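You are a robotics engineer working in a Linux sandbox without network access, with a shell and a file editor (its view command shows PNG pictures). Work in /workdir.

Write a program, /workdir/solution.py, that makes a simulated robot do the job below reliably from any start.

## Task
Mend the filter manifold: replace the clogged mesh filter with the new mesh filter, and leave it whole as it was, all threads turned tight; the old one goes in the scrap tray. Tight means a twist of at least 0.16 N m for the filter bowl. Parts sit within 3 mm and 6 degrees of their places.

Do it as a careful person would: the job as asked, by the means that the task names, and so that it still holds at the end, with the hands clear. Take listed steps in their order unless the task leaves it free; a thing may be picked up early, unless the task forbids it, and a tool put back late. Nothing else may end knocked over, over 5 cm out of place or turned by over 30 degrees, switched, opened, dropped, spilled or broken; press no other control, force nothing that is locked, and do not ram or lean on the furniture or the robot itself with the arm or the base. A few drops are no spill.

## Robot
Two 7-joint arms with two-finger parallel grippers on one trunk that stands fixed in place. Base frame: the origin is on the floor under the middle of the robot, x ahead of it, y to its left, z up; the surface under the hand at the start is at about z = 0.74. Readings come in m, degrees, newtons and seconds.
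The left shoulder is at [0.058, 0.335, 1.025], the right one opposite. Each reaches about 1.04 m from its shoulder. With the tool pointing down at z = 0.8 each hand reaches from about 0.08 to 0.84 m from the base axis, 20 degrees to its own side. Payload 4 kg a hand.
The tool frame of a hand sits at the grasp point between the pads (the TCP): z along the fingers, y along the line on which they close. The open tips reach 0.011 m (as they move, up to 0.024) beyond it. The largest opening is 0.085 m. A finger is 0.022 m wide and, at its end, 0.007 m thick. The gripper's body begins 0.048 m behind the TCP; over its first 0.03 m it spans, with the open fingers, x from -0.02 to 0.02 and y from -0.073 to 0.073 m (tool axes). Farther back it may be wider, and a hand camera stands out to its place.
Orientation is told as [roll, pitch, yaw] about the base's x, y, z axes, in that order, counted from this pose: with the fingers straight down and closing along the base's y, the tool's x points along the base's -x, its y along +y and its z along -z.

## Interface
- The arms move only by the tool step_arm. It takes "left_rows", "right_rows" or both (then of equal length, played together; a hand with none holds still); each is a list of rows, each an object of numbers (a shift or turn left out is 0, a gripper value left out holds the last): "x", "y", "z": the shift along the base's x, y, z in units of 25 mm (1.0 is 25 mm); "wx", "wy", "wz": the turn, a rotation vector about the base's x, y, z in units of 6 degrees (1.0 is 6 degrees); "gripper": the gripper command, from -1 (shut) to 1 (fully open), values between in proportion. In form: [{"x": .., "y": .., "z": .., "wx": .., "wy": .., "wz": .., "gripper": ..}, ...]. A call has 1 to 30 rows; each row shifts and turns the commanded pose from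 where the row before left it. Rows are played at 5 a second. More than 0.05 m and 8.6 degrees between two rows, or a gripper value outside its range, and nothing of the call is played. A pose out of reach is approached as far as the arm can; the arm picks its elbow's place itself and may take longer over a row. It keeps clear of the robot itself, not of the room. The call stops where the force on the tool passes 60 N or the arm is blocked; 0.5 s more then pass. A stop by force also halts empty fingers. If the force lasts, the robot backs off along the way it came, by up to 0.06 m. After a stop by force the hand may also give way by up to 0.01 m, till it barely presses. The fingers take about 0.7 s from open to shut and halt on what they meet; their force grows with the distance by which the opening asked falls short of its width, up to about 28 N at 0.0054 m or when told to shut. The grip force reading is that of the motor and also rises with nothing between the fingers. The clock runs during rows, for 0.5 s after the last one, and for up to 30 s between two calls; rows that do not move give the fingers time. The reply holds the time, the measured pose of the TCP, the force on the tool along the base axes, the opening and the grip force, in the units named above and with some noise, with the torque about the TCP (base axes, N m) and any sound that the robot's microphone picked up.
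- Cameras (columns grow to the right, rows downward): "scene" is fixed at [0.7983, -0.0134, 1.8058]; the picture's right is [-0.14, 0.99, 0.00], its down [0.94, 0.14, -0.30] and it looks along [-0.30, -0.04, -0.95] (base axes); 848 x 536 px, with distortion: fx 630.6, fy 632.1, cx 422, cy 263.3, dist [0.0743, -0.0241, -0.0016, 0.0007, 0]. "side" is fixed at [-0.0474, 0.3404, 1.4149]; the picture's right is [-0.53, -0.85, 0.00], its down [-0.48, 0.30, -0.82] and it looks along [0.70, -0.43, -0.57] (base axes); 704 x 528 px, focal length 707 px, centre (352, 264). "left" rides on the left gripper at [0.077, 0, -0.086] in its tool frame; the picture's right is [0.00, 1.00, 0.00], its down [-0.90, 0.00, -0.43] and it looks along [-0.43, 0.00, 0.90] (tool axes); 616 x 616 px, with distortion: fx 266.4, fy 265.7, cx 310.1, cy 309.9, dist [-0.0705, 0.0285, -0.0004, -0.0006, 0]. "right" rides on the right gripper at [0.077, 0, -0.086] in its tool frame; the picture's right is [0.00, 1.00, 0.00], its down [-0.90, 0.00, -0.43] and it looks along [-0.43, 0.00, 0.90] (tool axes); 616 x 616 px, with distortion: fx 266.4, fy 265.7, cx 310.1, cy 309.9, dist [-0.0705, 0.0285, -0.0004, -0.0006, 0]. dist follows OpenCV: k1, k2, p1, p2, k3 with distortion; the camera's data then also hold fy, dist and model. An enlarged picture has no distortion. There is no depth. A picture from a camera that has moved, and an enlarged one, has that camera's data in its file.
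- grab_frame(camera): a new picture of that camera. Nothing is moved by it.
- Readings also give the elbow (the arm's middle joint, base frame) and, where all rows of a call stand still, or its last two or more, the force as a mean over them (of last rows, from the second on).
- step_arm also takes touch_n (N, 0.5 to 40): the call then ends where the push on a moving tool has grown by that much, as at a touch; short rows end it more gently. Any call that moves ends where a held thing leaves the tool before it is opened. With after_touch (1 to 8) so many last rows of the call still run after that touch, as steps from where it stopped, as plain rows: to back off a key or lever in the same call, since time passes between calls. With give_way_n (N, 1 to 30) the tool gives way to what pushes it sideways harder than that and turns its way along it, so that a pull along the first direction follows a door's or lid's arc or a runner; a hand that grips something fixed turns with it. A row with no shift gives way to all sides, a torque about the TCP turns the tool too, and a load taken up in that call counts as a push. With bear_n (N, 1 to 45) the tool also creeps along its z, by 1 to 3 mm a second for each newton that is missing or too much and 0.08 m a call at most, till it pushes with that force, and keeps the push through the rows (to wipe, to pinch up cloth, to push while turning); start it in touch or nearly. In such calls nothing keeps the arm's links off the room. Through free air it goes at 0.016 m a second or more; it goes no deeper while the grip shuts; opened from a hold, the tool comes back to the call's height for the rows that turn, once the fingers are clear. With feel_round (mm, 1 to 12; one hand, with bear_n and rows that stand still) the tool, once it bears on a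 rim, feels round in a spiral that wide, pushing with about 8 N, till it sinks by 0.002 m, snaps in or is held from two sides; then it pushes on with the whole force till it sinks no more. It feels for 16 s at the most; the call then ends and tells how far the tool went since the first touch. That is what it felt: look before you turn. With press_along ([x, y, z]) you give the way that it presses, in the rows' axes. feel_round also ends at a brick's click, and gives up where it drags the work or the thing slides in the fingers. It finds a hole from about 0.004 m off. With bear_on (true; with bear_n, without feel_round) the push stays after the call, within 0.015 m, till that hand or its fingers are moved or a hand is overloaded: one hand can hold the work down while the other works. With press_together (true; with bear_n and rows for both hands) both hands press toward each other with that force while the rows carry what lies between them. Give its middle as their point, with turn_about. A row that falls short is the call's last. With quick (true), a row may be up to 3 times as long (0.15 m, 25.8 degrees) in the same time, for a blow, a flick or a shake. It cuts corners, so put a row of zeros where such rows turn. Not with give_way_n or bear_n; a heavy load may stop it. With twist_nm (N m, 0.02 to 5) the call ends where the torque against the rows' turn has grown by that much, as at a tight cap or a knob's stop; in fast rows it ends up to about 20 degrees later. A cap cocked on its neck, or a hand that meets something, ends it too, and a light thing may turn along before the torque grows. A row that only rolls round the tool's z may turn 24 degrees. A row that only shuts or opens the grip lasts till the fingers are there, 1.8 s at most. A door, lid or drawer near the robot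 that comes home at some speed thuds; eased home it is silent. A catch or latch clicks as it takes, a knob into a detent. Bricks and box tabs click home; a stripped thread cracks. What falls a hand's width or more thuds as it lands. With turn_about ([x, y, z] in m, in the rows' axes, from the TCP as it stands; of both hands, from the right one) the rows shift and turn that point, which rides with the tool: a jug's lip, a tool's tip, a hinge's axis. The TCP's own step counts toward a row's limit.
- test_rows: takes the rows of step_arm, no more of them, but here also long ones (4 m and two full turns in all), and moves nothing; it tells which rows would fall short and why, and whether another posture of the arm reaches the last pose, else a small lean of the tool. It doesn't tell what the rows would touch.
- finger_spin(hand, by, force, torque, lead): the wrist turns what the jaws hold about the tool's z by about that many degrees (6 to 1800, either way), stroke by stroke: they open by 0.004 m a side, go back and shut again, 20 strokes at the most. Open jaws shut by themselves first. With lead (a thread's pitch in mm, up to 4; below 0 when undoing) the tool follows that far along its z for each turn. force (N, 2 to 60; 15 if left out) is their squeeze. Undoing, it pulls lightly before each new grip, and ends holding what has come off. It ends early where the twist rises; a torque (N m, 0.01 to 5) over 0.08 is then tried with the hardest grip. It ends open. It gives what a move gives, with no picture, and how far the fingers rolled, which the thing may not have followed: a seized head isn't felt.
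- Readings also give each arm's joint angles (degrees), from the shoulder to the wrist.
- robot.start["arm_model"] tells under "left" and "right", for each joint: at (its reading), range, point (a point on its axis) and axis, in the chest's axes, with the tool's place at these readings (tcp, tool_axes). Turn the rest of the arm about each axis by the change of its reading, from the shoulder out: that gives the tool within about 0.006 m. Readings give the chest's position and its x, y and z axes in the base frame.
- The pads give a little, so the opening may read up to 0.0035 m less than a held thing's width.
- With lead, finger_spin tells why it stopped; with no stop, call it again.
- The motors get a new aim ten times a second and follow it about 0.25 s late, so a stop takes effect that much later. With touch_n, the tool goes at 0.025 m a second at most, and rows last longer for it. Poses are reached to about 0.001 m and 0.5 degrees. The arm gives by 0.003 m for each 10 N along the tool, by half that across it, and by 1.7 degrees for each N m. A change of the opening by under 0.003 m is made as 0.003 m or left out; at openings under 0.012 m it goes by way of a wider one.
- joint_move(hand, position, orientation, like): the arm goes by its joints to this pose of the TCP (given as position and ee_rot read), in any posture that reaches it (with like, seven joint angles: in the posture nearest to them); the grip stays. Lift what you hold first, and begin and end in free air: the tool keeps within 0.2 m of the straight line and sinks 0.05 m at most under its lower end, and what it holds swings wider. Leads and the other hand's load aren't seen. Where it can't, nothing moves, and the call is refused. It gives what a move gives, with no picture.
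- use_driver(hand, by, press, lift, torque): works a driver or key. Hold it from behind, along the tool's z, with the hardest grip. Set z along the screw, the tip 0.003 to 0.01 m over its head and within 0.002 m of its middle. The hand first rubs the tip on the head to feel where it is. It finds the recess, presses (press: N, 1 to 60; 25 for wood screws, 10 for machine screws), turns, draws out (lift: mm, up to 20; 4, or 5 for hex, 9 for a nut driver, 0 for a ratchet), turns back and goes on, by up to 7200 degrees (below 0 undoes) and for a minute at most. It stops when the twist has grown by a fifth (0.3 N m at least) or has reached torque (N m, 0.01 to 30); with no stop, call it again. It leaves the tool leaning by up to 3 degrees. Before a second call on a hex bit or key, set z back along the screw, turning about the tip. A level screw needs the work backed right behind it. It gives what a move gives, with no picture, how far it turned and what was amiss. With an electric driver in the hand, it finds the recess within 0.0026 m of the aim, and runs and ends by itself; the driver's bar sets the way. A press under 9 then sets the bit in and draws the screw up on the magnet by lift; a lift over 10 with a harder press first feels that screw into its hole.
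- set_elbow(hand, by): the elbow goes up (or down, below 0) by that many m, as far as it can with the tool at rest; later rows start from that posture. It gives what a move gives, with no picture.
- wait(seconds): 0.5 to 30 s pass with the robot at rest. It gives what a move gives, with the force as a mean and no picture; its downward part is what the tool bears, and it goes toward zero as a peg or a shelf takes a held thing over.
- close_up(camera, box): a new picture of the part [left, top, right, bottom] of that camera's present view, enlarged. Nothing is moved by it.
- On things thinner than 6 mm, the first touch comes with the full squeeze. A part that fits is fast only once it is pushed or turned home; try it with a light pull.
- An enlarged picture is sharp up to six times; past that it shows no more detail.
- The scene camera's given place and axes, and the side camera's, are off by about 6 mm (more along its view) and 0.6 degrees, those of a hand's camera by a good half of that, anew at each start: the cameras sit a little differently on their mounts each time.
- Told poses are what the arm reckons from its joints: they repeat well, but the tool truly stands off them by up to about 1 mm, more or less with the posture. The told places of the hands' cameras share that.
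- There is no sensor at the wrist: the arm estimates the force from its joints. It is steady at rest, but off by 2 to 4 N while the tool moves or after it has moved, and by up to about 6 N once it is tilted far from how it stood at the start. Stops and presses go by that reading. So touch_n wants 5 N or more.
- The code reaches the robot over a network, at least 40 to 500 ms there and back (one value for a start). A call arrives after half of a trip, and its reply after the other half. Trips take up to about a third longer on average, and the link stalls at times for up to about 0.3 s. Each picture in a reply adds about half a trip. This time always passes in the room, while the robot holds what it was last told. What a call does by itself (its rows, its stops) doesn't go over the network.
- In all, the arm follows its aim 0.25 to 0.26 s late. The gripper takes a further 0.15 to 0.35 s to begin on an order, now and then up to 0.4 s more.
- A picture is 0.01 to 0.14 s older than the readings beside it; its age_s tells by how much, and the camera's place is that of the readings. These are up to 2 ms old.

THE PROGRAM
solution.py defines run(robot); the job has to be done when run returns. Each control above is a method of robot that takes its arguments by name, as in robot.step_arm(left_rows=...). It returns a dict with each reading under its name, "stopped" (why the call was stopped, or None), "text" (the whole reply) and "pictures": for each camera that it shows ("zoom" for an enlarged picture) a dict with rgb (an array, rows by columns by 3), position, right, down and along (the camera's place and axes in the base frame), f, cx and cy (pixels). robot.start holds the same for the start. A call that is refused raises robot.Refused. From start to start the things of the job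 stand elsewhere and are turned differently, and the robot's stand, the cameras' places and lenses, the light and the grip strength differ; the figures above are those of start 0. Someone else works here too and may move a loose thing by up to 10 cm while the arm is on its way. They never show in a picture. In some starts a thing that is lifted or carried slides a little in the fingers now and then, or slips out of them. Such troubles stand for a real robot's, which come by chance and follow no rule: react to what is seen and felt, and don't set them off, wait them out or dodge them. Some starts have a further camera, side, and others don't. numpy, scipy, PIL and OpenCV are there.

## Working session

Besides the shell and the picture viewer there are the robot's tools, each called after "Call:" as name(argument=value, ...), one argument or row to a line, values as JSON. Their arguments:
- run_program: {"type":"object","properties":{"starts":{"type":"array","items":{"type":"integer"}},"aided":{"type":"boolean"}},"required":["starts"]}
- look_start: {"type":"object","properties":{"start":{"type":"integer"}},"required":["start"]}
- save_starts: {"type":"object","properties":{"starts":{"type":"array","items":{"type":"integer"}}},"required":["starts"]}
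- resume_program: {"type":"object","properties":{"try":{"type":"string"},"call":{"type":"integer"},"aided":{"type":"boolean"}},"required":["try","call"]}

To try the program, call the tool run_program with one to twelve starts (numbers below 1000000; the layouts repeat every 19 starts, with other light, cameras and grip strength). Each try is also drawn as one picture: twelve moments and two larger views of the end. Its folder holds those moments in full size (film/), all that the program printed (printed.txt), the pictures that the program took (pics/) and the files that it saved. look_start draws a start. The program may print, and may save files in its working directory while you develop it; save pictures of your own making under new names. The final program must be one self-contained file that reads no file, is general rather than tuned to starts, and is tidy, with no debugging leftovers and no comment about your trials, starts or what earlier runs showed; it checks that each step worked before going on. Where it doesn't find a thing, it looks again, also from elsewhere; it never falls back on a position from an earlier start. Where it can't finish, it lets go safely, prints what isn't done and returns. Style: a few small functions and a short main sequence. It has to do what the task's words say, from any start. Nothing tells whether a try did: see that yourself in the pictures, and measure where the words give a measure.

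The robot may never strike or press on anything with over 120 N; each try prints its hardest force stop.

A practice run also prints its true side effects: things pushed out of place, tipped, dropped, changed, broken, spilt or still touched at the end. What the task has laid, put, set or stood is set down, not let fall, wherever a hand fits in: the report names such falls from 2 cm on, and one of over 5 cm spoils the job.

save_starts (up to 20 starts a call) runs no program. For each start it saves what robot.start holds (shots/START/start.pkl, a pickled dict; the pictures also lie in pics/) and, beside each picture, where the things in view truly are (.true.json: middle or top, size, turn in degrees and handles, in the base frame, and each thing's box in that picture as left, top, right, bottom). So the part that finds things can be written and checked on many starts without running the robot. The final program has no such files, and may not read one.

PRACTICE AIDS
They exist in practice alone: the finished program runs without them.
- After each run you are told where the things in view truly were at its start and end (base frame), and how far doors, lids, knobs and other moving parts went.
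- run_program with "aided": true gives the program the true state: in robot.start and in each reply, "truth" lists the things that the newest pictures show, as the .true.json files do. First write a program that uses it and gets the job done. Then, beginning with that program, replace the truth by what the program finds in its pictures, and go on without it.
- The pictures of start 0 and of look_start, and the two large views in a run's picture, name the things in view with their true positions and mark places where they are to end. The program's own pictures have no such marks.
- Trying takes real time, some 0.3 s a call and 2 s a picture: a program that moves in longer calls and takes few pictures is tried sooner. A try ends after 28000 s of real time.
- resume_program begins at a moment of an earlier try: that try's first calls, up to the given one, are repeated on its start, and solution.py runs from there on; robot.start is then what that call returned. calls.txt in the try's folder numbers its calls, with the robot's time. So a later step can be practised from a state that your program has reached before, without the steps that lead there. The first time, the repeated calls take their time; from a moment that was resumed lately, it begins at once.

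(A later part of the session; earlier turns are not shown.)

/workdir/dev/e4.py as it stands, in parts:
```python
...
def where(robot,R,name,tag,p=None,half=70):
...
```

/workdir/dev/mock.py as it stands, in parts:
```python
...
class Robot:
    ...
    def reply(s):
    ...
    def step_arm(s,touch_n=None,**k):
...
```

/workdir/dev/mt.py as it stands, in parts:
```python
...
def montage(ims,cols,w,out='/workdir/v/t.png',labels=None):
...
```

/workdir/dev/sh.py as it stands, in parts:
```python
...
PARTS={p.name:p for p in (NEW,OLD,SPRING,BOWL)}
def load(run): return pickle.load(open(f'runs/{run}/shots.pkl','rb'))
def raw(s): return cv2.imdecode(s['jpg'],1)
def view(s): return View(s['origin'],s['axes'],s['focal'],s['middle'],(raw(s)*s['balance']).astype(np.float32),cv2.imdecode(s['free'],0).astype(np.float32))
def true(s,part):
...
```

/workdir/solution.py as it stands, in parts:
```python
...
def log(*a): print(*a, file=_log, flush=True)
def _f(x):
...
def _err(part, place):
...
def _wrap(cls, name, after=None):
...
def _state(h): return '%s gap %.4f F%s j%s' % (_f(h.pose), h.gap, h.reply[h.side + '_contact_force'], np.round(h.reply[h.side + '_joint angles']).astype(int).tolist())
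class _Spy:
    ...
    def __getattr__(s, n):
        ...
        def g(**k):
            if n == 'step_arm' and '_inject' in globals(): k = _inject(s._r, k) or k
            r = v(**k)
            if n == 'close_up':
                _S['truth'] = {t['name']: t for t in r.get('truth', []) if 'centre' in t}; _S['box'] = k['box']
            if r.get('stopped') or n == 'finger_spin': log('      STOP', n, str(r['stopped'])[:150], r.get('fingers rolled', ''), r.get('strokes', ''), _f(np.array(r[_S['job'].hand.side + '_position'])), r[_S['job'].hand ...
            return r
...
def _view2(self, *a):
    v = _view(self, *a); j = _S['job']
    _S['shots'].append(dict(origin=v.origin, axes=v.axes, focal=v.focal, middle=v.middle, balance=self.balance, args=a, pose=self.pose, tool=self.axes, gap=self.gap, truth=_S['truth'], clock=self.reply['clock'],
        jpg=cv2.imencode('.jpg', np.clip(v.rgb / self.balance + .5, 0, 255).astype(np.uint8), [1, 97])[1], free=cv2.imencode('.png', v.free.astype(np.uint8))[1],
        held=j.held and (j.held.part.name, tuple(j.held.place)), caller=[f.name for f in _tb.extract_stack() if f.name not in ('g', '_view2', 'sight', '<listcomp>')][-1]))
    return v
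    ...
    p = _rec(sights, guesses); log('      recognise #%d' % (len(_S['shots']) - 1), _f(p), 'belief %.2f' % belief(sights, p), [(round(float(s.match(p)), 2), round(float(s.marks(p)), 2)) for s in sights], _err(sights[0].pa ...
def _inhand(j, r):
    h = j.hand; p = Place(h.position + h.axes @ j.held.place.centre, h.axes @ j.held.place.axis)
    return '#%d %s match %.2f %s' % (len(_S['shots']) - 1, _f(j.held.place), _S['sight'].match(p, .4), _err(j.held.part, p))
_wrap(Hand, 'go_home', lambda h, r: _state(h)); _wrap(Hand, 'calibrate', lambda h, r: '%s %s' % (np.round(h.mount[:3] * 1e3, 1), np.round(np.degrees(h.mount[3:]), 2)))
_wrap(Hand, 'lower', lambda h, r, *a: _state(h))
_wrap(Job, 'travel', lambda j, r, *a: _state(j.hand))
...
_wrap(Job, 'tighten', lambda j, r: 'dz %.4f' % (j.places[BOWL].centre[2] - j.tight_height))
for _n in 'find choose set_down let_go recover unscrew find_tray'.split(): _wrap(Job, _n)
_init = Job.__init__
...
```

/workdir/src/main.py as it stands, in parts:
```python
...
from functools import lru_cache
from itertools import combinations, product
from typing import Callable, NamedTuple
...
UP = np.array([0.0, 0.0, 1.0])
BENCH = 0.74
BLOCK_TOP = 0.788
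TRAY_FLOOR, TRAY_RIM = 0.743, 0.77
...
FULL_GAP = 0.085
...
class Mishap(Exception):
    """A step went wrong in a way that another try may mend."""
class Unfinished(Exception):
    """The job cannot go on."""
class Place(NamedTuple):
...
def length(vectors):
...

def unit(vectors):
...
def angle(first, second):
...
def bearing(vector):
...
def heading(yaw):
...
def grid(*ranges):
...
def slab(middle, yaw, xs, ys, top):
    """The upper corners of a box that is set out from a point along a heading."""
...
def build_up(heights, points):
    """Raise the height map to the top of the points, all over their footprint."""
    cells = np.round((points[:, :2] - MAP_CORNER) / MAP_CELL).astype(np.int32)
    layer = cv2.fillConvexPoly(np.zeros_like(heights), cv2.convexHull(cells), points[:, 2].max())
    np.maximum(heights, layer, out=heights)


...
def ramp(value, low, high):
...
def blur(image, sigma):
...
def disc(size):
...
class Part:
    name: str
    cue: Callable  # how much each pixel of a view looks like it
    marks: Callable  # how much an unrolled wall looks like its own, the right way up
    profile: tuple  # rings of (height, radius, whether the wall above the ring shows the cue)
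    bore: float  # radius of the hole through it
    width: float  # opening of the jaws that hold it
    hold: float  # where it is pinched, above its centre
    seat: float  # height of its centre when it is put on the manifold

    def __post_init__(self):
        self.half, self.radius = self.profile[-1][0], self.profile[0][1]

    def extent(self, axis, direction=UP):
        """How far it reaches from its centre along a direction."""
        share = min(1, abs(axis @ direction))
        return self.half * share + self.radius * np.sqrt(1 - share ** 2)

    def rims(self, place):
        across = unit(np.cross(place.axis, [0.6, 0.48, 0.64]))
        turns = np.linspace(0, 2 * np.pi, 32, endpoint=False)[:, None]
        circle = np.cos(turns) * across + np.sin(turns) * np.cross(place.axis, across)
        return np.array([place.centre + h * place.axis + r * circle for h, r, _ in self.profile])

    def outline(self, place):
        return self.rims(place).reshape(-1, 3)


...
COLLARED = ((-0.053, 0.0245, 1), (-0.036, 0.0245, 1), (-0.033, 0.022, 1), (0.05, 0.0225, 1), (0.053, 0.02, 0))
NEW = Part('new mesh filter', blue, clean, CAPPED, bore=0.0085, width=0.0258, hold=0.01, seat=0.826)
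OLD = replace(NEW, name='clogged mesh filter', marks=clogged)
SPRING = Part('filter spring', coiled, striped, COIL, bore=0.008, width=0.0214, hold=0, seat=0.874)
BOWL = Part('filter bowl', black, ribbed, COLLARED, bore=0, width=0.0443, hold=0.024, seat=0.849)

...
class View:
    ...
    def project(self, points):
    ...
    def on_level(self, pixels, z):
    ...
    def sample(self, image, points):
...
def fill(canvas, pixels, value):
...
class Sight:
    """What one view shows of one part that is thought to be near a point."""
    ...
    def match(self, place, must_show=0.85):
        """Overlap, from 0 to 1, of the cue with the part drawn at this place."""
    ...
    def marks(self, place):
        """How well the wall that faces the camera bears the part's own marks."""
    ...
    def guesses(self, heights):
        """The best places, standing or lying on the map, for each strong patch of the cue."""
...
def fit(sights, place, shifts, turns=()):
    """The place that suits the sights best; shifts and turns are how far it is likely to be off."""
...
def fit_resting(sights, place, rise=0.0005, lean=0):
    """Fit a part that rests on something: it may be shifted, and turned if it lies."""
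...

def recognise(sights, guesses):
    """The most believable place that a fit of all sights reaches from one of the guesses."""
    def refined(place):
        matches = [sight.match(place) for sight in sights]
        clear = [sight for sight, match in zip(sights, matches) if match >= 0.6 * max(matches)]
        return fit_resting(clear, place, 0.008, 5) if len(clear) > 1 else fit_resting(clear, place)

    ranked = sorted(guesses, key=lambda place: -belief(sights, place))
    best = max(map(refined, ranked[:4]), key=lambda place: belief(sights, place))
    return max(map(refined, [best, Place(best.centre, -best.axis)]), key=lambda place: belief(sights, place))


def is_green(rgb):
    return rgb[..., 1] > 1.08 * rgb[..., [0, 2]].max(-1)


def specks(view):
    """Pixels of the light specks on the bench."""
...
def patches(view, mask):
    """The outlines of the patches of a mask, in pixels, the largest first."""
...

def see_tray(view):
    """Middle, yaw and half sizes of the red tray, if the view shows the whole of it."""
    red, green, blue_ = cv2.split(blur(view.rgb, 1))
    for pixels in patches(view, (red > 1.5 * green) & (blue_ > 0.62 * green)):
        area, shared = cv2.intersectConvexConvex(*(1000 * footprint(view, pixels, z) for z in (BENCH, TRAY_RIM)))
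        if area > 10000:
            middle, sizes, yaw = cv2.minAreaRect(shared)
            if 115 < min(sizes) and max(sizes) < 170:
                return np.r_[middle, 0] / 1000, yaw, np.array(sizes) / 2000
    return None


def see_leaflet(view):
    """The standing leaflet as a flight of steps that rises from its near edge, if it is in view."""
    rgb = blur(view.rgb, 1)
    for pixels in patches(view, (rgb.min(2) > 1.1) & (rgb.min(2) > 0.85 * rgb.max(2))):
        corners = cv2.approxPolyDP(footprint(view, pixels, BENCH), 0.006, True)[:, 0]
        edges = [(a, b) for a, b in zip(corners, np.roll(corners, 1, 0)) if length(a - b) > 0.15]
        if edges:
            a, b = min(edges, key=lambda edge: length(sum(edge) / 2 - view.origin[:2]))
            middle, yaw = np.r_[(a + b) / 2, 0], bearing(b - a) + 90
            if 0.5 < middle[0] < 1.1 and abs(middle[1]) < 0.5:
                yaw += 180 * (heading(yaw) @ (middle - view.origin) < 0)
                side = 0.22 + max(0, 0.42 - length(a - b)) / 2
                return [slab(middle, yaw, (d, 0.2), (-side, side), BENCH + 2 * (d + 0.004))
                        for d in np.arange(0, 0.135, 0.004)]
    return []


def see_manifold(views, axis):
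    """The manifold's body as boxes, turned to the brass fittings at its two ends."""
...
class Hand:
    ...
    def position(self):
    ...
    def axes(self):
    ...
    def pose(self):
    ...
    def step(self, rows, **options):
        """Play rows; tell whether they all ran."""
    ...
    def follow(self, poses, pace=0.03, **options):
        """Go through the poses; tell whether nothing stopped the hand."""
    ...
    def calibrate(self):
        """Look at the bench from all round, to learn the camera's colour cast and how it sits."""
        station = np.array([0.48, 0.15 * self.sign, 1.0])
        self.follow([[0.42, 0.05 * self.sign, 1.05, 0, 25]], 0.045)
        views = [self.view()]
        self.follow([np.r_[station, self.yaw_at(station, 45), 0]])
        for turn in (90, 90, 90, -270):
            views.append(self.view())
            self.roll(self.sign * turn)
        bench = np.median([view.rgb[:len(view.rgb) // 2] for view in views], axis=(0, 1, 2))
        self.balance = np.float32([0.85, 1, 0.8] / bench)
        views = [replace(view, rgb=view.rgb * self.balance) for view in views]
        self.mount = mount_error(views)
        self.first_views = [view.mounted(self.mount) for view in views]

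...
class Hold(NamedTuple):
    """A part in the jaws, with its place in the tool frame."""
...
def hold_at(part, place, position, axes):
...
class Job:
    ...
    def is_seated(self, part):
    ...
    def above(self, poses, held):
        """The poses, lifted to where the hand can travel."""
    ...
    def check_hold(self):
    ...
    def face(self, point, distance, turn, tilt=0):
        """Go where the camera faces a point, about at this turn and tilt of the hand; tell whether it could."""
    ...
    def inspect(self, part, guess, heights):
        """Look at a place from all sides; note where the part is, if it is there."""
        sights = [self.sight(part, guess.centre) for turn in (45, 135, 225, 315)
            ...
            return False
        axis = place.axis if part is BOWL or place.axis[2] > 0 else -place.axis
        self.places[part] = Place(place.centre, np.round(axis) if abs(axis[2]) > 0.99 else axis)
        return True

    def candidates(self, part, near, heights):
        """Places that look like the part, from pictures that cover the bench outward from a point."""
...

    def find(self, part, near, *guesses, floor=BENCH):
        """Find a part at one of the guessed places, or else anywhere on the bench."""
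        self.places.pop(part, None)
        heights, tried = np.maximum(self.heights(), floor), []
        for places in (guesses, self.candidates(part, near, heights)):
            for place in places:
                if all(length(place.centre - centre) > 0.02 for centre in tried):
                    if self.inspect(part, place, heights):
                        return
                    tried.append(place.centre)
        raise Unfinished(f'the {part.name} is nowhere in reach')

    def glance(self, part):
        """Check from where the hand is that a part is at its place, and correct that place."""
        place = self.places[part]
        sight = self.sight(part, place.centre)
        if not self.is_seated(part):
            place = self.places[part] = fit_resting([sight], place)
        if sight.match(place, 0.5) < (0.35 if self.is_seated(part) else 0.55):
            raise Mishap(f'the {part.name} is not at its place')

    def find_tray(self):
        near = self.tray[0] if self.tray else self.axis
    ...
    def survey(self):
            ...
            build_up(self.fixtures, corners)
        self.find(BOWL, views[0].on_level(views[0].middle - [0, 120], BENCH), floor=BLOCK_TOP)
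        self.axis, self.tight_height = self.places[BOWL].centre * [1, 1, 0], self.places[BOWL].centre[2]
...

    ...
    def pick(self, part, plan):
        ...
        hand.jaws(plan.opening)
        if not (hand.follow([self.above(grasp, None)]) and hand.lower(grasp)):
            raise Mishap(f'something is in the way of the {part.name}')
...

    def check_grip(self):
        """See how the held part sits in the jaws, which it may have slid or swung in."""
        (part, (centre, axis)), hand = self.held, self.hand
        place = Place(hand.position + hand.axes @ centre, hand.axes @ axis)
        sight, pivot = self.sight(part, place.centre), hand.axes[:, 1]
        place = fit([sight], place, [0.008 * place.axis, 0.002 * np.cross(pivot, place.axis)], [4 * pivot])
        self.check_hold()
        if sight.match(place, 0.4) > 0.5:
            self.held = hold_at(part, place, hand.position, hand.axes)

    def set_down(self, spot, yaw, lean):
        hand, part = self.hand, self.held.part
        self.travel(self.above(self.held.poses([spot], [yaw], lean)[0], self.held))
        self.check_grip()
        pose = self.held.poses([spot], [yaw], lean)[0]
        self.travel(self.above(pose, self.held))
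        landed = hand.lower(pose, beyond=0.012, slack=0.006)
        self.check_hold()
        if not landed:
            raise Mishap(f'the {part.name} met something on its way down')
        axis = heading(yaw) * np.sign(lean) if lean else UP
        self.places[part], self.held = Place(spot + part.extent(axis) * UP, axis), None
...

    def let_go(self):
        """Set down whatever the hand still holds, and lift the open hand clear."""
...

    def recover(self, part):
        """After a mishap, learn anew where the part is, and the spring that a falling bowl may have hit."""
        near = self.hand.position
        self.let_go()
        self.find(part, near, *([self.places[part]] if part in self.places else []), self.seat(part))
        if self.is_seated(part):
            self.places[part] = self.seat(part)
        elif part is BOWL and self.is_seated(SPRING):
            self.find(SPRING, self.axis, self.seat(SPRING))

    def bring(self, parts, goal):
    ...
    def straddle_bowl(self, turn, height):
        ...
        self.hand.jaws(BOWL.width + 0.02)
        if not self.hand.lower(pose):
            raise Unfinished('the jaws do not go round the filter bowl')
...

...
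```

View /workdir/v/t.png

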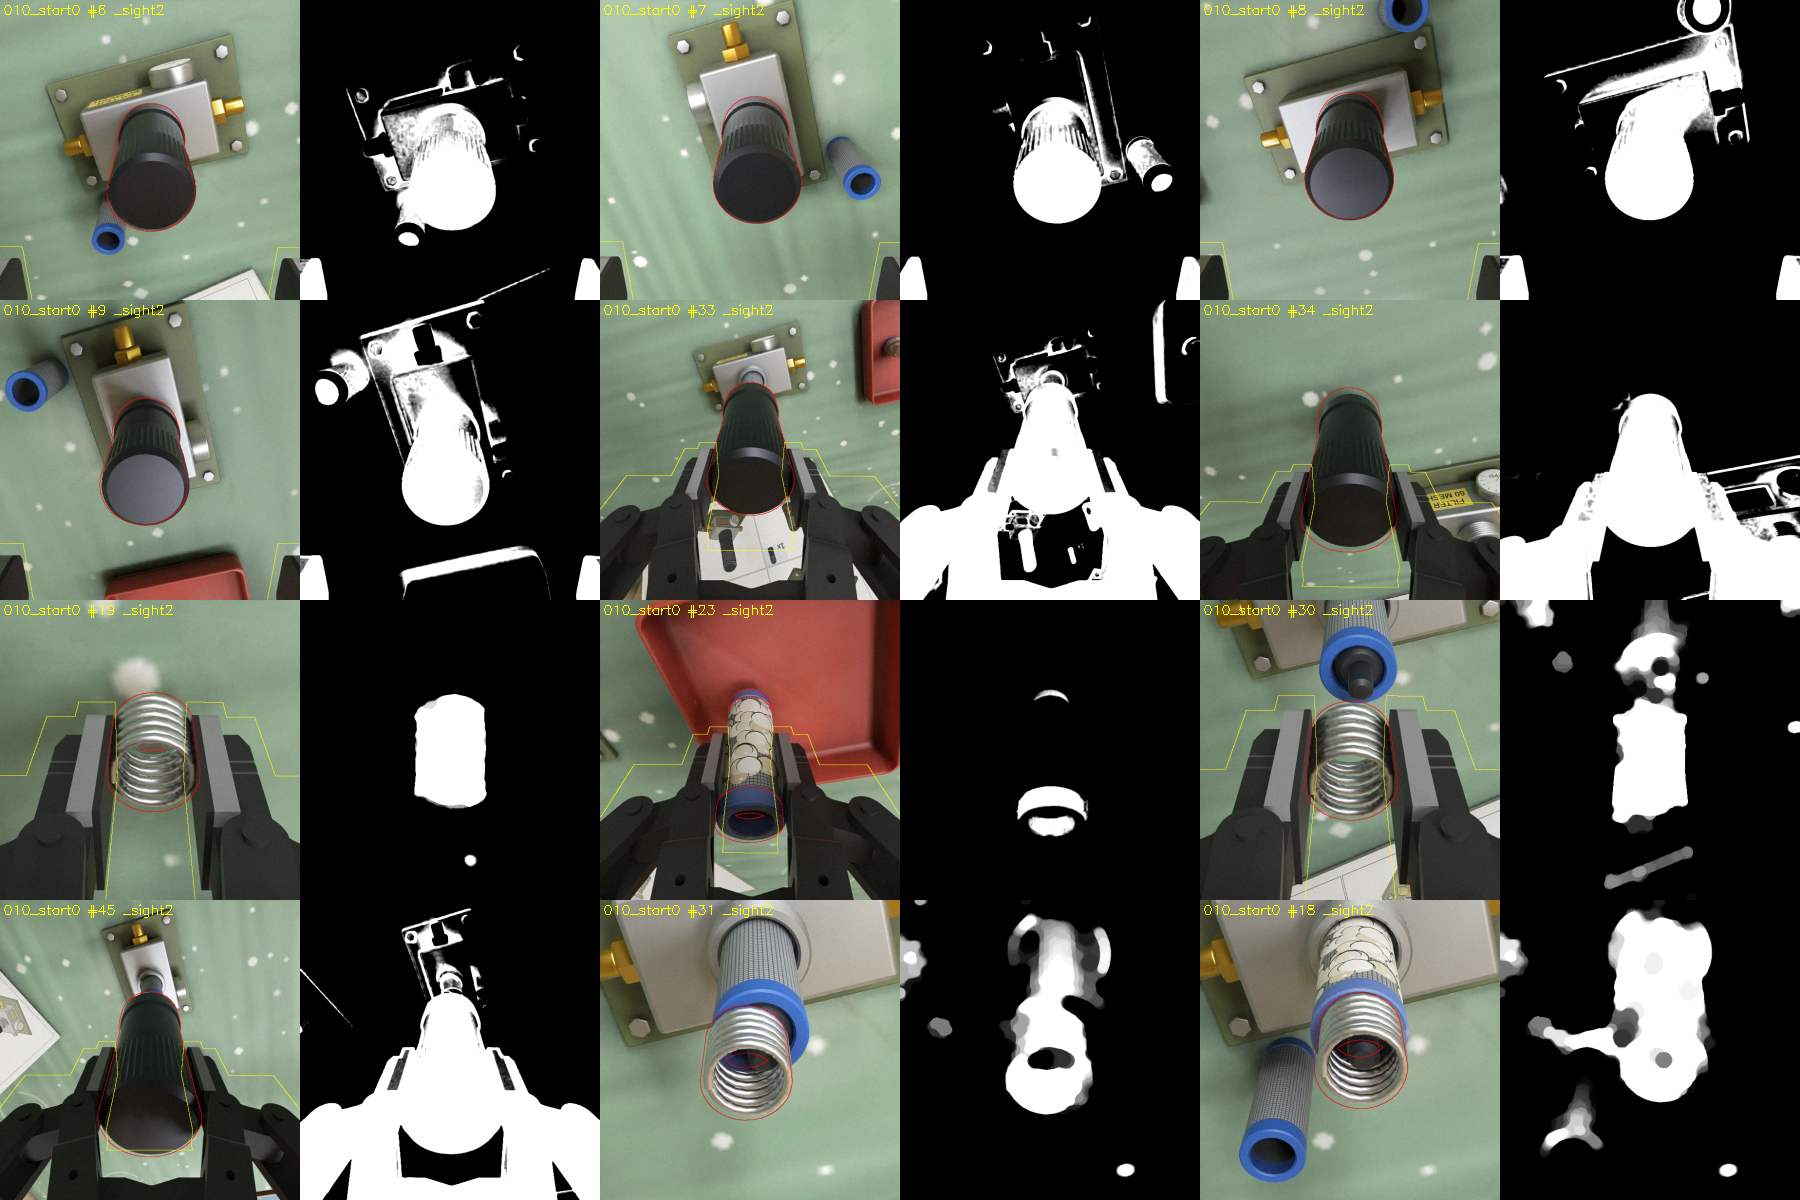

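```bash
cd /workdir && cat > dev/t2.py <<'E'
import sys; sys.path.insert(0,'dev')
from sh import *
def hide(s,axis):
    v=view(s); fill(v.free,v.project(axis+grid((-.06,.06),(-.088,.088),(.745,.79))),0); return v
for run in sys.argv[1:]:
    R=load(run); D=R['shots']; ax=R['axis']; print('==',run)
    B=[s for s in D if s.get('part')=='filter bowl' and not s['held']]
    for S in (B[:4],B[-4:]):
        t=true(S[0],BOWL)[0]; p0=Place(t+[.003,-.003,.002],UP)
        a=fit([Sight(BOWL,view(s),t) for s in S],p0,np.eye(3)*.02); b=fit([Sight(BOWL,hide(s,ax),t) for s in S],p0,np.eye(3)*.02)
        print('axis plain',np.round((a.centre-t)*1e3,1),'masked',np.round((b.centre-t)*1e3,1))
    for i,s in enumerate(D):
        if not s['held']: continue
        part=PARTS[s['held'][0]]; c,a=s['held'][1]; A=s['tool']; p=Place(s['pose'][:3]+A@c,A@a); t=true(s,part)
        g=Sight(part,hide(s,ax) if part is BOWL else view(s),p.centre); y=A[:,1]
        p1=fit([g],p,[.008*p.axis]); p2=fit([g],p1,[.008*p.axis,.003*np.cross(y,p.axis)],[4*y])
        h=heading(s['pose'][3]); f=lambda q:'%5.1f %5.1f t%2.0f m%.2f'%((q.centre-t[0])@h*1e3,(q.centre-t[0])[2]*1e3,angle(q.axis,UP),g.match(q,.3))
        print('%3d %-8s'%(i,part.name.replace('filter ','')[:7]),'prior',f(p),'| axial',f(p1),'| full',f(p2),'true tilt',t[1])
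    for i,s in enumerate(D):
        if 'part' in s and not s['held'] and length(s['args'][0][:2]-ax[:2])<.01 and s['part']!='filter bowl':
            p=Place(true(D[6],BOWL)[0]*[1,1,0]+.874*UP,UP); g=Sight(SPRING,view(s),p.centre); t=true(s,SPRING)
            print('   seat spring',i,s['part'][:8],'present' if t and length(t[0]-p.centre)<.01 else 'absent','%.2f %.2f'%(g.match(p,.5),g.marks(p)))
E
python dev/t2.py 010_start0 010_start3 010_start6 010_start11
```

```text
== 010_start0
axis plain [-0.3 -0.6  0.9] masked [-0.4  0.   0.8]
axis plain [-0.4 -0.2  0.3] masked [-0.6  0.3  0.7]
 16 bowl     prior   0.5   2.1 t 0 m0.93 | axial   0.5  -0.7 t 0 m0.97 | full   0.8  -0.8 t 0 m0.97 true tilt 1
 19 spring   prior   2.4  -0.8 t 0 m0.87 | axial   2.4  -3.6 t 0 m0.95 | full   3.4  -4.8 t 1 m0.95 true tilt 0
 23 clogged  prior   1.2  -0.6 t 0 m0.59 | axial   1.2  -2.6 t 0 m0.66 | full   3.8  -4.5 t 1 m0.69 true tilt 0
 27 new mes  prior  -1.1   1.3 t 0 m0.81 | axial  -1.1   0.0 t 0 m0.92 | full   0.2  -1.1 t 0 m0.93 true tilt 0
 30 spring   prior  -0.3  -0.0 t 0 m0.88 | axial  -0.3  -0.1 t 0 m0.88 | full  -0.2  -0.2 t 0 m0.88 true tilt 1
 33 bowl     prior   0.7  20.4 t 0 m0.72 | axial   0.7  -0.2 t 0 m0.95 | full   0.0   0.6 t 1 m0.96 true tilt 0
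 34 bowl     prior  -1.9  -1.5 t 0 m0.92 | axial  -1.9  -1.5 t 0 m0.92 | full   0.4  -1.0 t 7 m0.98 true tilt 7
 45 bowl     prior  -1.3  -0.1 t 0 m0.99 | axial  -1.3  -0.5 t 0 m0.99 | full  -0.1  -0.9 t 1 m0.99 true tilt 0
 46 bowl     prior  -0.3  -1.2 t 0 m0.96 | axial  -0.3  -0.8 t 0 m0.96 | full   0.2  -1.4 t 3 m0.96 true tilt 0
 57 bowl     prior  -1.9   5.5 t 0 m0.88 | axial  -1.9   0.4 t 0 m0.99 | full  -0.1  -0.6 t 0 m0.99 true tilt 0
   seat spring 18 filter s present 0.57 1.00
   seat spring 22 clogged  absent 0.18 0.30
   seat spring 28 new mesh absent 0.14 0.20
   seat spring 31 filter s present 0.56 0.58
   seat spring 40 filter s present 0.70 1.00
   seat spring 41 filter s present 0.49 0.39
   seat spring 42 filter s present 0.62 0.79
   seat spring 43 filter s present 0.69 1.00
   seat spring 52 filter s present 0.71 1.00
   seat spring 53 filter s present 0.51 0.45
   seat spring 54 filter s present 0.62 0.81
   seat spring 55 filter s present 0.69 1.00
== 010_start3
axis plain [-0.2 -0.7 -0.2] masked [-3.3  1.7  4.8]
axis plain [-0.3 -0.5 -0.2] masked [-2.6  1.4  3.2]
 16 bowl     prior   0.1   0.4 t 0 m0.97 | axial   0.1  -0.6 t 0 m0.97 | full   1.6  -1.7 t 1 m0.98 true tilt 1
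 19 spring   prior  -0.1  -0.4 t 0 m0.92 | axial  -0.1  -0.3 t 0 m0.92 | full   1.7  -2.5 t 0 m0.94 true tilt 1
 23 clogged  prior  -0.6   0.6 t 0 m0.72 | axial  -0.6   0.4 t 0 m0.72 | full   2.6  -1.0 t 0 m0.75 true tilt 0
 27 new mes  prior  -0.1   0.1 t 0 m0.84 | axial  -0.1  -0.4 t 0 m0.88 | full   1.1  -1.0 t 1 m0.89 true tilt 0
 30 spring   prior   0.4   0.2 t 0 m0.85 | axial   0.4  -0.5 t 0 m0.84 | full  -1.8   2.2 t 1 m0.86 true tilt 0
 33 bowl     prior  -0.1  -0.8 t 0 m0.97 | axial  -0.1  -1.2 t 0 m0.97 | full   0.4  -1.3 t 1 m0.98 true tilt 0
   seat spring 18 filter s present 0.64 1.00
   seat spring 22 clogged  absent 0.27 0.34
   seat spring 28 new mesh absent 0.26 0.20
   seat spring 31 filter s present 0.70 1.00
== 010_start6
axis plain [-1.2  0.5 -0.7] masked [-1.4  1.3 -0.1]
axis plain [-1.3  0.3 -0.5] masked [-1.5  1.  -0.1]
 17 bowl     prior  -2.0   0.1 t 0 m0.92 | axial  -2.0  -1.3 t 0 m0.95 | full   0.2  -2.0 t 2 m0.97 true tilt 2
 20 spring   prior  -1.2  -0.3 t 0 m0.93 | axial  -1.2  -0.9 t 0 m0.94 | full   0.3  -2.7 t 0 m0.95 true tilt 0
 24 clogged  prior   0.3  -1.5 t 0 m0.58 | axial   0.3  -2.7 t 0 m0.61 | full   3.7  -3.6 t 3 m0.61 true tilt 1
 28 new mes  prior  -1.8  -0.0 t 0 m0.73 | axial  -1.8  -1.2 t 0 m0.80 | full   0.4  -2.3 t 0 m0.84 true tilt 0
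 31 spring   prior  -0.7  -1.5 t 0 m0.84 | axial  -0.7  -0.9 t 0 m0.84 | full  -3.1   2.7 t 1 m0.79 true tilt 0
 34 bowl     prior  -1.8  -0.5 t 0 m0.99 | axial  -1.8  -1.3 t 0 m0.99 | full  -1.0  -1.5 t 1 m1.00 true tilt 0
   seat spring 19 filter s present 0.65 1.00
   seat spring 23 clogged  absent 0.22 0.13
   seat spring 29 new mesh absent 0.30 0.17
   seat spring 32 filter s present 0.71 1.00
== 010_start11
axis plain [-0.2 -0.8 -0.5] masked [-0.1 -0.2  0.1]
axis plain [-0.2 -0.7 -1.1] masked [-0.4 -0.2 -0.7]
 16 bowl     prior   2.6   1.8 t 0 m0.86 | axial   2.7  -4.1 t 0 m0.95 | full   2.7  -4.3 t 0 m0.95 true tilt 1
 19 spring   prior   2.1   0.4 t 0 m0.76 | axial   2.1  -3.9 t 0 m0.90 | full   2.7  -4.8 t 1 m0.91 true tilt 0
 23 clogged  prior   2.6  -0.1 t 0 m0.44 | axial   2.5  -4.8 t 0 m0.82 | full   1.4  -3.2 t 0 m0.85 true tilt 0
 27 new mes  prior  -0.0   0.0 t 0 m0.80 | axial  -0.0  -1.4 t 0 m0.91 | full   0.8  -2.0 t 0 m0.93 true tilt 0
 30 spring   prior   0.2   0.2 t 0 m0.81 | axial   0.2  -3.1 t 0 m0.85 | full  -0.6  -2.3 t 2 m0.85 true tilt 0
 33 bowl     prior   0.7  -0.4 t 0 m0.98 | axial   0.7  -1.3 t 0 m0.99 | full   1.2  -1.6 t 0 m0.99 true tilt 0
   seat spring 18 filter s present 0.66 1.00
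   seat spring 22 clogged  absent 0.31 0.26
   seat spring 28 new mesh absent 0.19 0.19
   seat spring 31 filter s present 0.63 1.00
```

```bash
cd /workdir && cat > dev/t3.py <<'E'
import sys; sys.path.insert(0,'dev')
from sh import *
ims=[]
for run in sys.argv[1:]:
    D=load(run)['shots']; s=D[0]; s['balance']=D[6]['balance']; v=view(s); L=see_leaflet(v); im=raw(s).copy()
    t=s['truth'].get('leaflet')
    if L:
        c=L[0]; m=c.mean(0); print(run,'mid',np.round(m,3),'yaw %.1f'%bearing(c[2]-c[0]),'width %.3f'%length(c[1]-c[0]),t and (t['centre'],t['yaw'],t['size']))
    for c in L[::11]: cv2.polylines(im,[np.round(v.project(c[[0,1,3,2]])).astype(np.int32)],True,(255,0,0))
    rgb=blur(v.rgb,1)
    for p in patches(v,(rgb.min(2) > 1.1) & (rgb.min(2) > 0.85 * rgb.max(2))): cv2.polylines(im,[p],True,(0,0,255))
    ims.append(im)
montage(ims[:12],4,450)
E
python dev/t3.py 010_start0 010_start3 010_start6 010_start11
```

```text
010_start0 mid [ 0.899 -0.052  0.748] yaw 16.3 width 0.630 None
010_start3 mid [0.915 0.018 0.748] yaw -3.3 width 0.586 None
010_start6 mid [0.937 0.099 0.748] yaw -2.2 width 0.441 None
010_start11 mid [ 0.844 -0.023  0.748] yaw 5.1 width 0.621 None
```

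View /workdir/v/t.png

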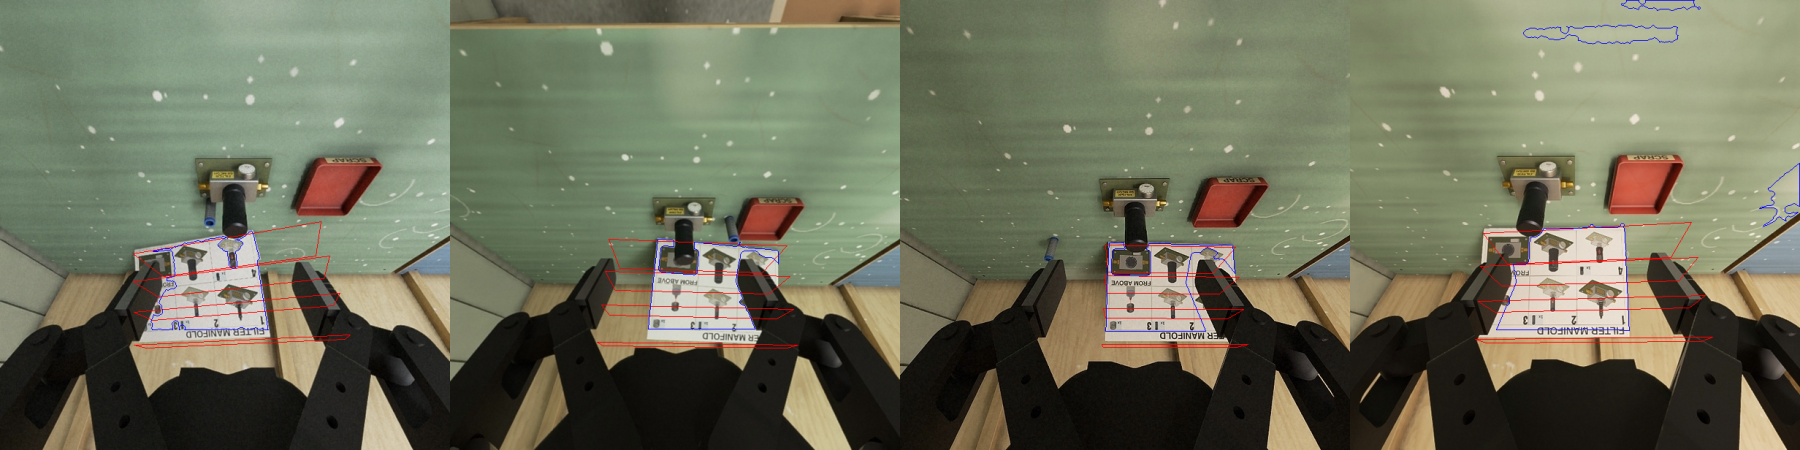

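```bash
cd /workdir && cat > dev/ed.py <<'E'
import re
class Ed:
    def __init__(s,p='/workdir/src/main.py'): s.p=p; s.t=open(p).read()
    def rep(s,a,b):
        assert s.t.count(a)==1,(s.t.count(a),a); s.t=s.t.replace(a,b)
    def fn(s,name,new,indent=0):
        """replace def `name` (at this indent) by new text"""
        pad=' '*indent
        m=list(re.finditer(r'^%sdef %s\(.*?\n(?=\n+(?:%s[^ \n]|[^ \n])|\Z)'%(pad,name,pad),s.t,re.S|re.M)); assert len(m)==1,(name,len(m))
        a,b=m[0].span(); new=new.strip('\n')
        s.t=s.t[:a]+(new+'\n' if new else '')+(s.t[b:] if new else s.t[b:].lstrip('\n'))
    def save(s): compile(s.t,'m','exec'); open(s.p,'w').write(s.t)
E
python - <<'E'
import sys; sys.path.insert(0,'/workdir/dev')
from ed import Ed
e=Ed()
e.fn('see_leaflet','''
def see_leaflet(view):
    """The leaflet that stands behind the work, as a flight of steps; none if there is no such sheet."""
    rgb = blur(view.rgb, 1)
    paper = (ramp(rgb.min(2) / (rgb.max(2) + 0.01), 0.82, 0.9) * ramp(rgb.min(2), 0.6, 0.9) - 0.35) * view.free
    back, side = grid(np.arange(-0.0275, 0.05, 0.005), np.arange(-0.26, 0.27, 0.02)).T
    signs = np.where((back > 0) & (np.abs(side) < 0.21), 1, -1)
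    best = np.array([0.82, 0, 0])
    for scale in (1, 0.2, 0.04):
        tries = best + scale * grid(np.linspace(-0.2, 0.2, 21), np.linspace(-0.4, 0.4, 15), np.linspace(-30, 30, 13))
        points = (tries[:, :2] @ [1, 1j])[:, None] + np.exp(1j * np.radians(tries[:, 2:])) * (back + 1j * side)
        scores = view.sample(paper, np.dstack(np.broadcast_arrays(points.real, points.imag, BENCH + 2 * back.clip(0))))
        best = tries[(scores @ signs).argmax()]
    if (scores @ signs).max() < 0.2 * len(signs):
        return []
    return [slab(best * [1, 1, 0], best[2], (depth, 0.2), (-0.22, 0.22), BENCH + 2 * depth + 0.004)
            for depth in np.arange(0, 0.135, 0.004)]
''')
e.fn('patches','')
e.fn('footprint','')
e.fn('see_tray','''
def see_tray(view):
    """Middle, yaw and half sizes of the red tray, if the view shows the whole of it."""
    red, green, blue_ = cv2.split(blur(view.rgb, 1))
    mask = ((red > 1.5 * green) & (blue_ > 0.62 * green) & (view.free > 0)).astype(np.uint8)
    patches, _ = cv2.findContours(cv2.morphologyEx(mask, cv2.MORPH_CLOSE, disc(7)), cv2.RETR_EXTERNAL,
                                  cv2.CHAIN_APPROX_SIMPLE)
    for patch in filter(lambda patch: cv2.contourArea(patch) > 1000, patches):
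        foot, rim = (cv2.convexHull(np.float32(1000 * view.on_level(patch, z)[..., :2])) for z in (BENCH, TRAY_RIM))
        area, shared = cv2.intersectConvexConvex(foot, rim)
        if area > 10000:
            middle, sizes, yaw = cv2.minAreaRect(shared)
            if 115 < min(sizes) and 132 < max(sizes) < 170:
                return np.r_[middle, 0] / 1000, yaw, np.array(sizes) / 2000
    return None
''')
e.rep("self.follow([[0.42, 0.05 * self.sign, 1.05, 0, 25]], 0.045)","self.follow([[0.5, 0.05 * self.sign, 1.08, 0, 38]], 0.045)")
e.rep("views[0].on_level(views[0].middle - [0, 120], BENCH)","views[0].on_level(views[0].middle - [0, 190], BENCH)")
e.fn('belief','''
def belief(sights, place, must_show=0.85):
    """How surely the part is at this place, by the two sights that show it best."""
    beliefs = [sight.match(place, must_show) * (0.4 + 0.6 * sight.marks(place)) for sight in sights]
    return np.mean(sorted(beliefs)[-2:]) if sights else 0
''')
e.fn('recognise','''
def recognise(sights, guesses):
    """The most believable place that a fit of all sights reaches from one of the guesses."""
    def refined(place):
        matches = [sight.match(place) for sight in sights]
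        clear = [sight for sight, match in zip(sights, matches) if match >= 0.6 * max(matches)]
        if len(clear) == 1:
            return fit_resting(clear, place)
        centre, axis = fit_resting(clear, place, 0.008, 5)
        if abs(axis[2]) > 0.985:
            return fit_resting(clear, Place(centre, UP * np.sign(axis[2])), 0.008)
        return Place(centre, unit(axis * [1, 1, abs(axis[2]) > 0.07]))

    ranked = sorted(guesses, key=lambda place: -belief(sights, place))
    best = max(map(refined, ranked[:4]), key=lambda place: belief(sights, place))
    return max(map(refined, [best, Place(best.centre, -best.axis)]), key=lambda place: belief(sights, place))
''')
e.rep("""        axis = place.axis if part is BOWL or place.axis[2] > 0 else -place.axis
        self.places[part] = Place(place.centre, np.round(axis) if abs(axis[2]) > 0.99 else axis)
""","""        self.places[part] = place if part is BOWL or place.axis[2] > 0 else Place(place.centre, -place.axis)
""")
e.rep("    seat: float  # height of its centre when it is put on the manifold\n","    seat: float  # height of its centre when it is put on the manifold\n    sure: float  # the belief that is enough there, where some of it is hidden\n")
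e.rep("hold=0.01, seat=0.826)","hold=0.01, seat=0.826, sure=0.25)")
e.rep("hold=0, seat=0.874)","hold=0, seat=0.874, sure=0.28)")
e.rep("hold=0.024, seat=0.849)","hold=0.024, seat=0.849, sure=0.6)")
e.fn('glance','''
    def glance(self, part):
        """Check from where the hand is that a part is at its place, and correct that place."""
        sights, seated = [self.sight(part, self.places[part].centre)], self.is_seated(part)
        if not seated:
            self.places[part] = fit_resting(sights, self.places[part])
        if belief(sights, self.places[part], 0.5) < (part.sure if seated else 0.45):
            raise Mishap(f'the {part.name} is not at its place')
''',4)
e.fn('find','''
    def find(self, part, near, *guesses, floor=BENCH):
        """Find a part at one of the guessed places, or else anywhere on the bench."""
        self.places.pop(part, None)
        heights, tried = np.maximum(self.heights(), floor), []
        for place in chain(guesses, self.candidates(part, near, heights)):
            if all(length(place.centre - centre) > 0.02 for centre in tried):
                if self.inspect(part, place, heights):
                    return
                tried.append(place.centre)
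        raise Unfinished(f'the {part.name} is nowhere in reach')

    def find_again(self, part, near):
        """Find a part on the manifold, where it was last seen, or else round a point."""
        seat = self.seat(part)
        last = self.places.pop(part, seat)
        sights = [self.sight(part, seat.centre) for turn in (45, 135) if self.face(seat.centre, 0.13, turn)]
        if belief(sights, seat) > part.sure:
            self.places[part] = seat
        else:
            self.find(part, near, *([] if length(last.centre - seat.centre) < 0.01 else [last]))
''',4)
e.rep("import combinations, product","import chain, combinations, product")
e.fn('lower','''
    def lower(self, pose, beyond=0):
        """Go down to a pose, or a little beyond, till something is met; tell how far above it the hand ends."""
        while True:
            before = self.position[2]
            free = self.follow([pose - beyond * np.eye(5)[2]], 0.005, touch_n=7)
            if free or min(self.position[2] - pose[2], before - self.position[2]) < 0.003:
                return self.position[2] - pose[2]

    def feel_in(self):
        """Feel round, pressing lightly downward, till what is held sinks into its seat."""
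        self.step([{'z': 0}] * 3, bear_n=10, feel_round=6, press_along=[0, 0, -1])
''',4)
e.rep("if not (hand.follow([self.above(grasp, None)]) and hand.lower(grasp)):","if not hand.follow([self.above(grasp, None)]) or hand.lower(grasp) > 0.004:")
e.rep("if not self.hand.lower(pose):","if self.hand.lower(pose) > 0.004:")
e.fn('check_grip','''
    def check_grip(self):
        """See how the held part sits in the jaws, which it may have slid or swung in."""
        (part, (centre, axis)), hand = self.held, self.hand
        place = Place(hand.position + hand.axes @ centre, hand.axes @ axis)
        sight, pivot = self.sight(part, place.centre), hand.axes[:, 1]
        self.check_hold()
        if part is BOWL:  # the shadows on the manifold are as dark as the bowl
            fill(sight.view.free, sight.view.project(self.axis + grid((-0.06, 0.06), (-0.09, 0.09), (BENCH, BLOCK_TOP))), 0)
        slid = fit([sight], place, [0.008 * place.axis])
        swung = fit([sight], slid, [0.008 * place.axis, 0.003 * np.cross(pivot, place.axis)], [4 * pivot])
        place = swung if sight.match(swung, 0.3) > sight.match(slid, 0.3) + 0.045 else slid
        if sight.match(place, 0.3) > 0.5:
            self.held = hold_at(part, place, hand.position, hand.axes)
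''',4)
e.rep("""        landed = hand.lower(pose, beyond=0.012, slack=0.006)
        self.check_hold()
        if not landed:
            raise Mishap(f'the {part.name} met something on its way down')
""","""        if hand.lower(pose, beyond=0.015) > 0.003 and length((spot - self.axis)[:2]) < 0.001:
            self.check_hold()
            hand.feel_in()
        self.check_hold()
        if not -0.012 < hand.position[2] - pose[2] < 0.006:
            raise Mishap(f'the {part.name} did not come to rest where it should')
""")
e.fn('recover','''
    def recover(self, part):
        """After a mishap, learn anew where the part is, and the spring that the bowl may have hit."""
        near = self.hand.position
        self.let_go()
        self.find_again(part, near)
        if part is BOWL and not self.is_seated(BOWL) and self.is_seated(SPRING):
            self.find_again(SPRING, self.axis)
''',4)
e.rep("            self.find(SPRING, self.axis, self.seat(SPRING))\n        raise","            self.find_again(SPRING, self.axis)\n        raise")
e.save()
h=Ed('/workdir/dev/hooks.py')
h.rep("('g', '_view2', 'sight', '<listcomp>')","('g', '_view2', 'sight', '_sight2', '<listcomp>')")
h.rep("'find choose","'find find_again choose")
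h.rep("_wrap(Hand, 'lower', lambda h, r, *a: _state(h))","_wrap(Hand, 'lower', lambda h, r, *a: _state(h)); _wrap(Hand, 'feel_in', lambda h, r, *a: _state(h) + ' | ' + ' '.join(l for l in h.reply['text'].split('\\n') if not l.startswith(('left', 'right', 'chest', 'clock', 'truth')))[:300])")
h.rep("""            if n == 'step_arm' and '_inject' in globals(): k = _inject(s._r, k) or k
            r = v(**k)""","""            r = (n == 'step_arm' and '_inject' in globals() and _inject(s._r, k)) or v(**k)""")
h.rep("def _inhand","_bel = belief\ndef belief(sights, place, *a):\n    b = _bel(sights, place, *a)\n    if _tb.extract_stack()[-2].name == 'find_again': log('      seat belief #%d %.2f' % (len(_S['shots']) - 1, b), _err(sights[0].part, place))\n    return b\ndef _inhand")
h.save()
E
cat > dev/inject.py <<'E'


# ======== practice-only troubles, to exercise the recovery
_I = dict(budget=None, drops=0, rng=None)
P_DROP, MAX_DROPS, P_OFF, P_MOVED = 0.42, 3, 0.3, 0.08
def _rng():
    if _I['rng'] is None: _I['rng'] = np.random.default_rng(int(abs(_S['job'].hands[0].robot.start['right_position'][0]) * 1e4) + SEED)
    return _I['rng']
_pick = Job.pick
def _pick2(self, part, plan):
    _pick(self, part, plan)
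    _I['budget'] = int(_rng().integers(5, 17)) if _rng().random() < P_DROP and _I['drops'] < MAX_DROPS else None
Job.pick = _pick2
def _inject(robot, k):
    j = _S['job']; key = j.hand.side + '_rows'
    if not j.held or _I['budget'] is None or len(k) > 1 or key not in k: return None
    rows = k[key]; n = _I['budget']
    if len(rows) <= n: _I['budget'] -= len(rows); return None
    _I['budget'] = None; _I['drops'] += 1
    r = robot.step_arm(**{key: rows[:n] + [dict(rows[n], gripper=2 * (j.held.part.width + 0.007) / FULL_GAP - 1)] + rows[n + 1:n + 3]})
    r = robot.step_arm(**{key: [{'gripper': -1}]}); r['stopped'] = 'INJECTED drop of ' + j.held.part.name
    t = [t for t in robot.grab_frame(camera='scene').get('truth', []) if t['name'] == j.held.part.name]
    log('DROP', j.held.part.name, t and (t[0]['centre'], t[0]['tilt'], t[0]['yaw']))
    return r
_cg = Job.check_grip
def _cg2(self):
    _cg(self)
    if length((self.hand.position - self.axis)[:2]) < 0.03 and _rng().random() < P_OFF:
        d = heading(_rng().uniform(0, 360)) * _rng().uniform(0.0035, 0.006); log('OFFSET', _f(d))
        self.held = Hold(self.held.part, Place(self.held.place.centre + d @ self.hand.axes, self.held.place.axis))
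Job.check_grip = _cg2
_ch = Job.choose
def _ch2(self, part, goal):
    if not self.is_seated(part) and _rng().random() < P_MOVED:
        d = heading(_rng().uniform(130, 300)) * _rng().uniform(0.02, 0.1); log('MOVED', part.name, _f(d))
        self.places[part] = Place(self.places[part].centre + d, self.places[part].axis)
    return _ch(self, part, goal)
Job.choose = _ch2
E
sed -i '/rgb=blur/d; /for p in patches/d' dev/t3.py; python dev/t3.py 010_start0 010_start3 010_start6 010_start11; python dev/t1.py | cut -c1-90 | head -20
```

```text
010_start0 mid [ 0.916 -0.141  0.744] yaw 13.8 width 0.440 None
010_start3 mid [1.054 0.049 0.744] yaw 35.8 width 0.440 None
010_start6 mid [1.128 0.084 0.744] yaw 15.6 width 0.440 None
010_start11 mid [ 0.846 -0.114  0.744] yaw 0.2 width 0.440 None
007_start0 leaf 34 man yaw -0 tray (array([0.59650049, 0.19528394, 0.        ]), 89, array
007_start12 leaf 34 man yaw 0 tray (array([0.59540002, 0.29605667, 0.        ]), 90, array
007_start15 leaf 34 man yaw -0 tray (array([0.54617474, 0.19434683, 0.        ]), 89, arra
007_start2 leaf 34 man yaw -0 tray (array([0.54543182, 0.19404089, 0.        ]), 90, array
007_start3 leaf 34 man yaw 0 tray (array([0.69405847, 0.19542386, 0.        ]), 0, array([
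007_start5 leaf 34 man yaw 0 tray (array([0.64537042, 0.19434291, 0.        ]), 90, array(
007_start6 leaf 34 man yaw 0 tray (array([0.64295251, 0.19581149, 0.        ]), 90, array(
007_start8 leaf 34 man yaw -0 tray (array([0.59564551, 0.24587177, 0.        ]), 89, array
008_start1 leaf 34 man yaw 0 tray (array([0.64483209, 0.19621217, 0.        ]), 89, array(
008_start10 leaf 34 man yaw -0 tray (array([0.69710327, 0.09599909, 0.        ]), 90, arra
008_start11 leaf 34 man yaw -1 tray (array([6., 1.]), 88, array([126., 142.])) 224
008_start13 leaf 34 man yaw 0 tray (array([0.64603186, 0.24636465, 0.        ]), 0, array(
008_start14 leaf 34 man yaw 0 tray (array([0.54664581, 0.19580943, 0.        ]), 90, array
008_start16 leaf 34 man yaw 0 tray (array([0.54617596, 0.19552382, 0.        ]), 89, array
008_start17 leaf 34 man yaw 0 tray (array([0.59520227, 0.19345477, 0.        ]), 90, array
008_start18 leaf 34 man yaw -0 tray (array([0.59633734, 0.19454889, 0.        ]), 89, arra
008_start19 leaf 34 man yaw 0 tray (array([0.59580212, 0.19717265, 0.        ]), 0, array(
008_start4 leaf 34 man yaw 4 tray (array([-14.,   2.]), 3, array([145., 125.])) 241
008_start7 leaf 34 man yaw 1 tray (array([-1.,  1.]), 90, array([125., 143.])) 251
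008_start9 leaf 34 man yaw -1 tray (array([0.54533209, 0.24506644, 0.        ]), 90, array
```

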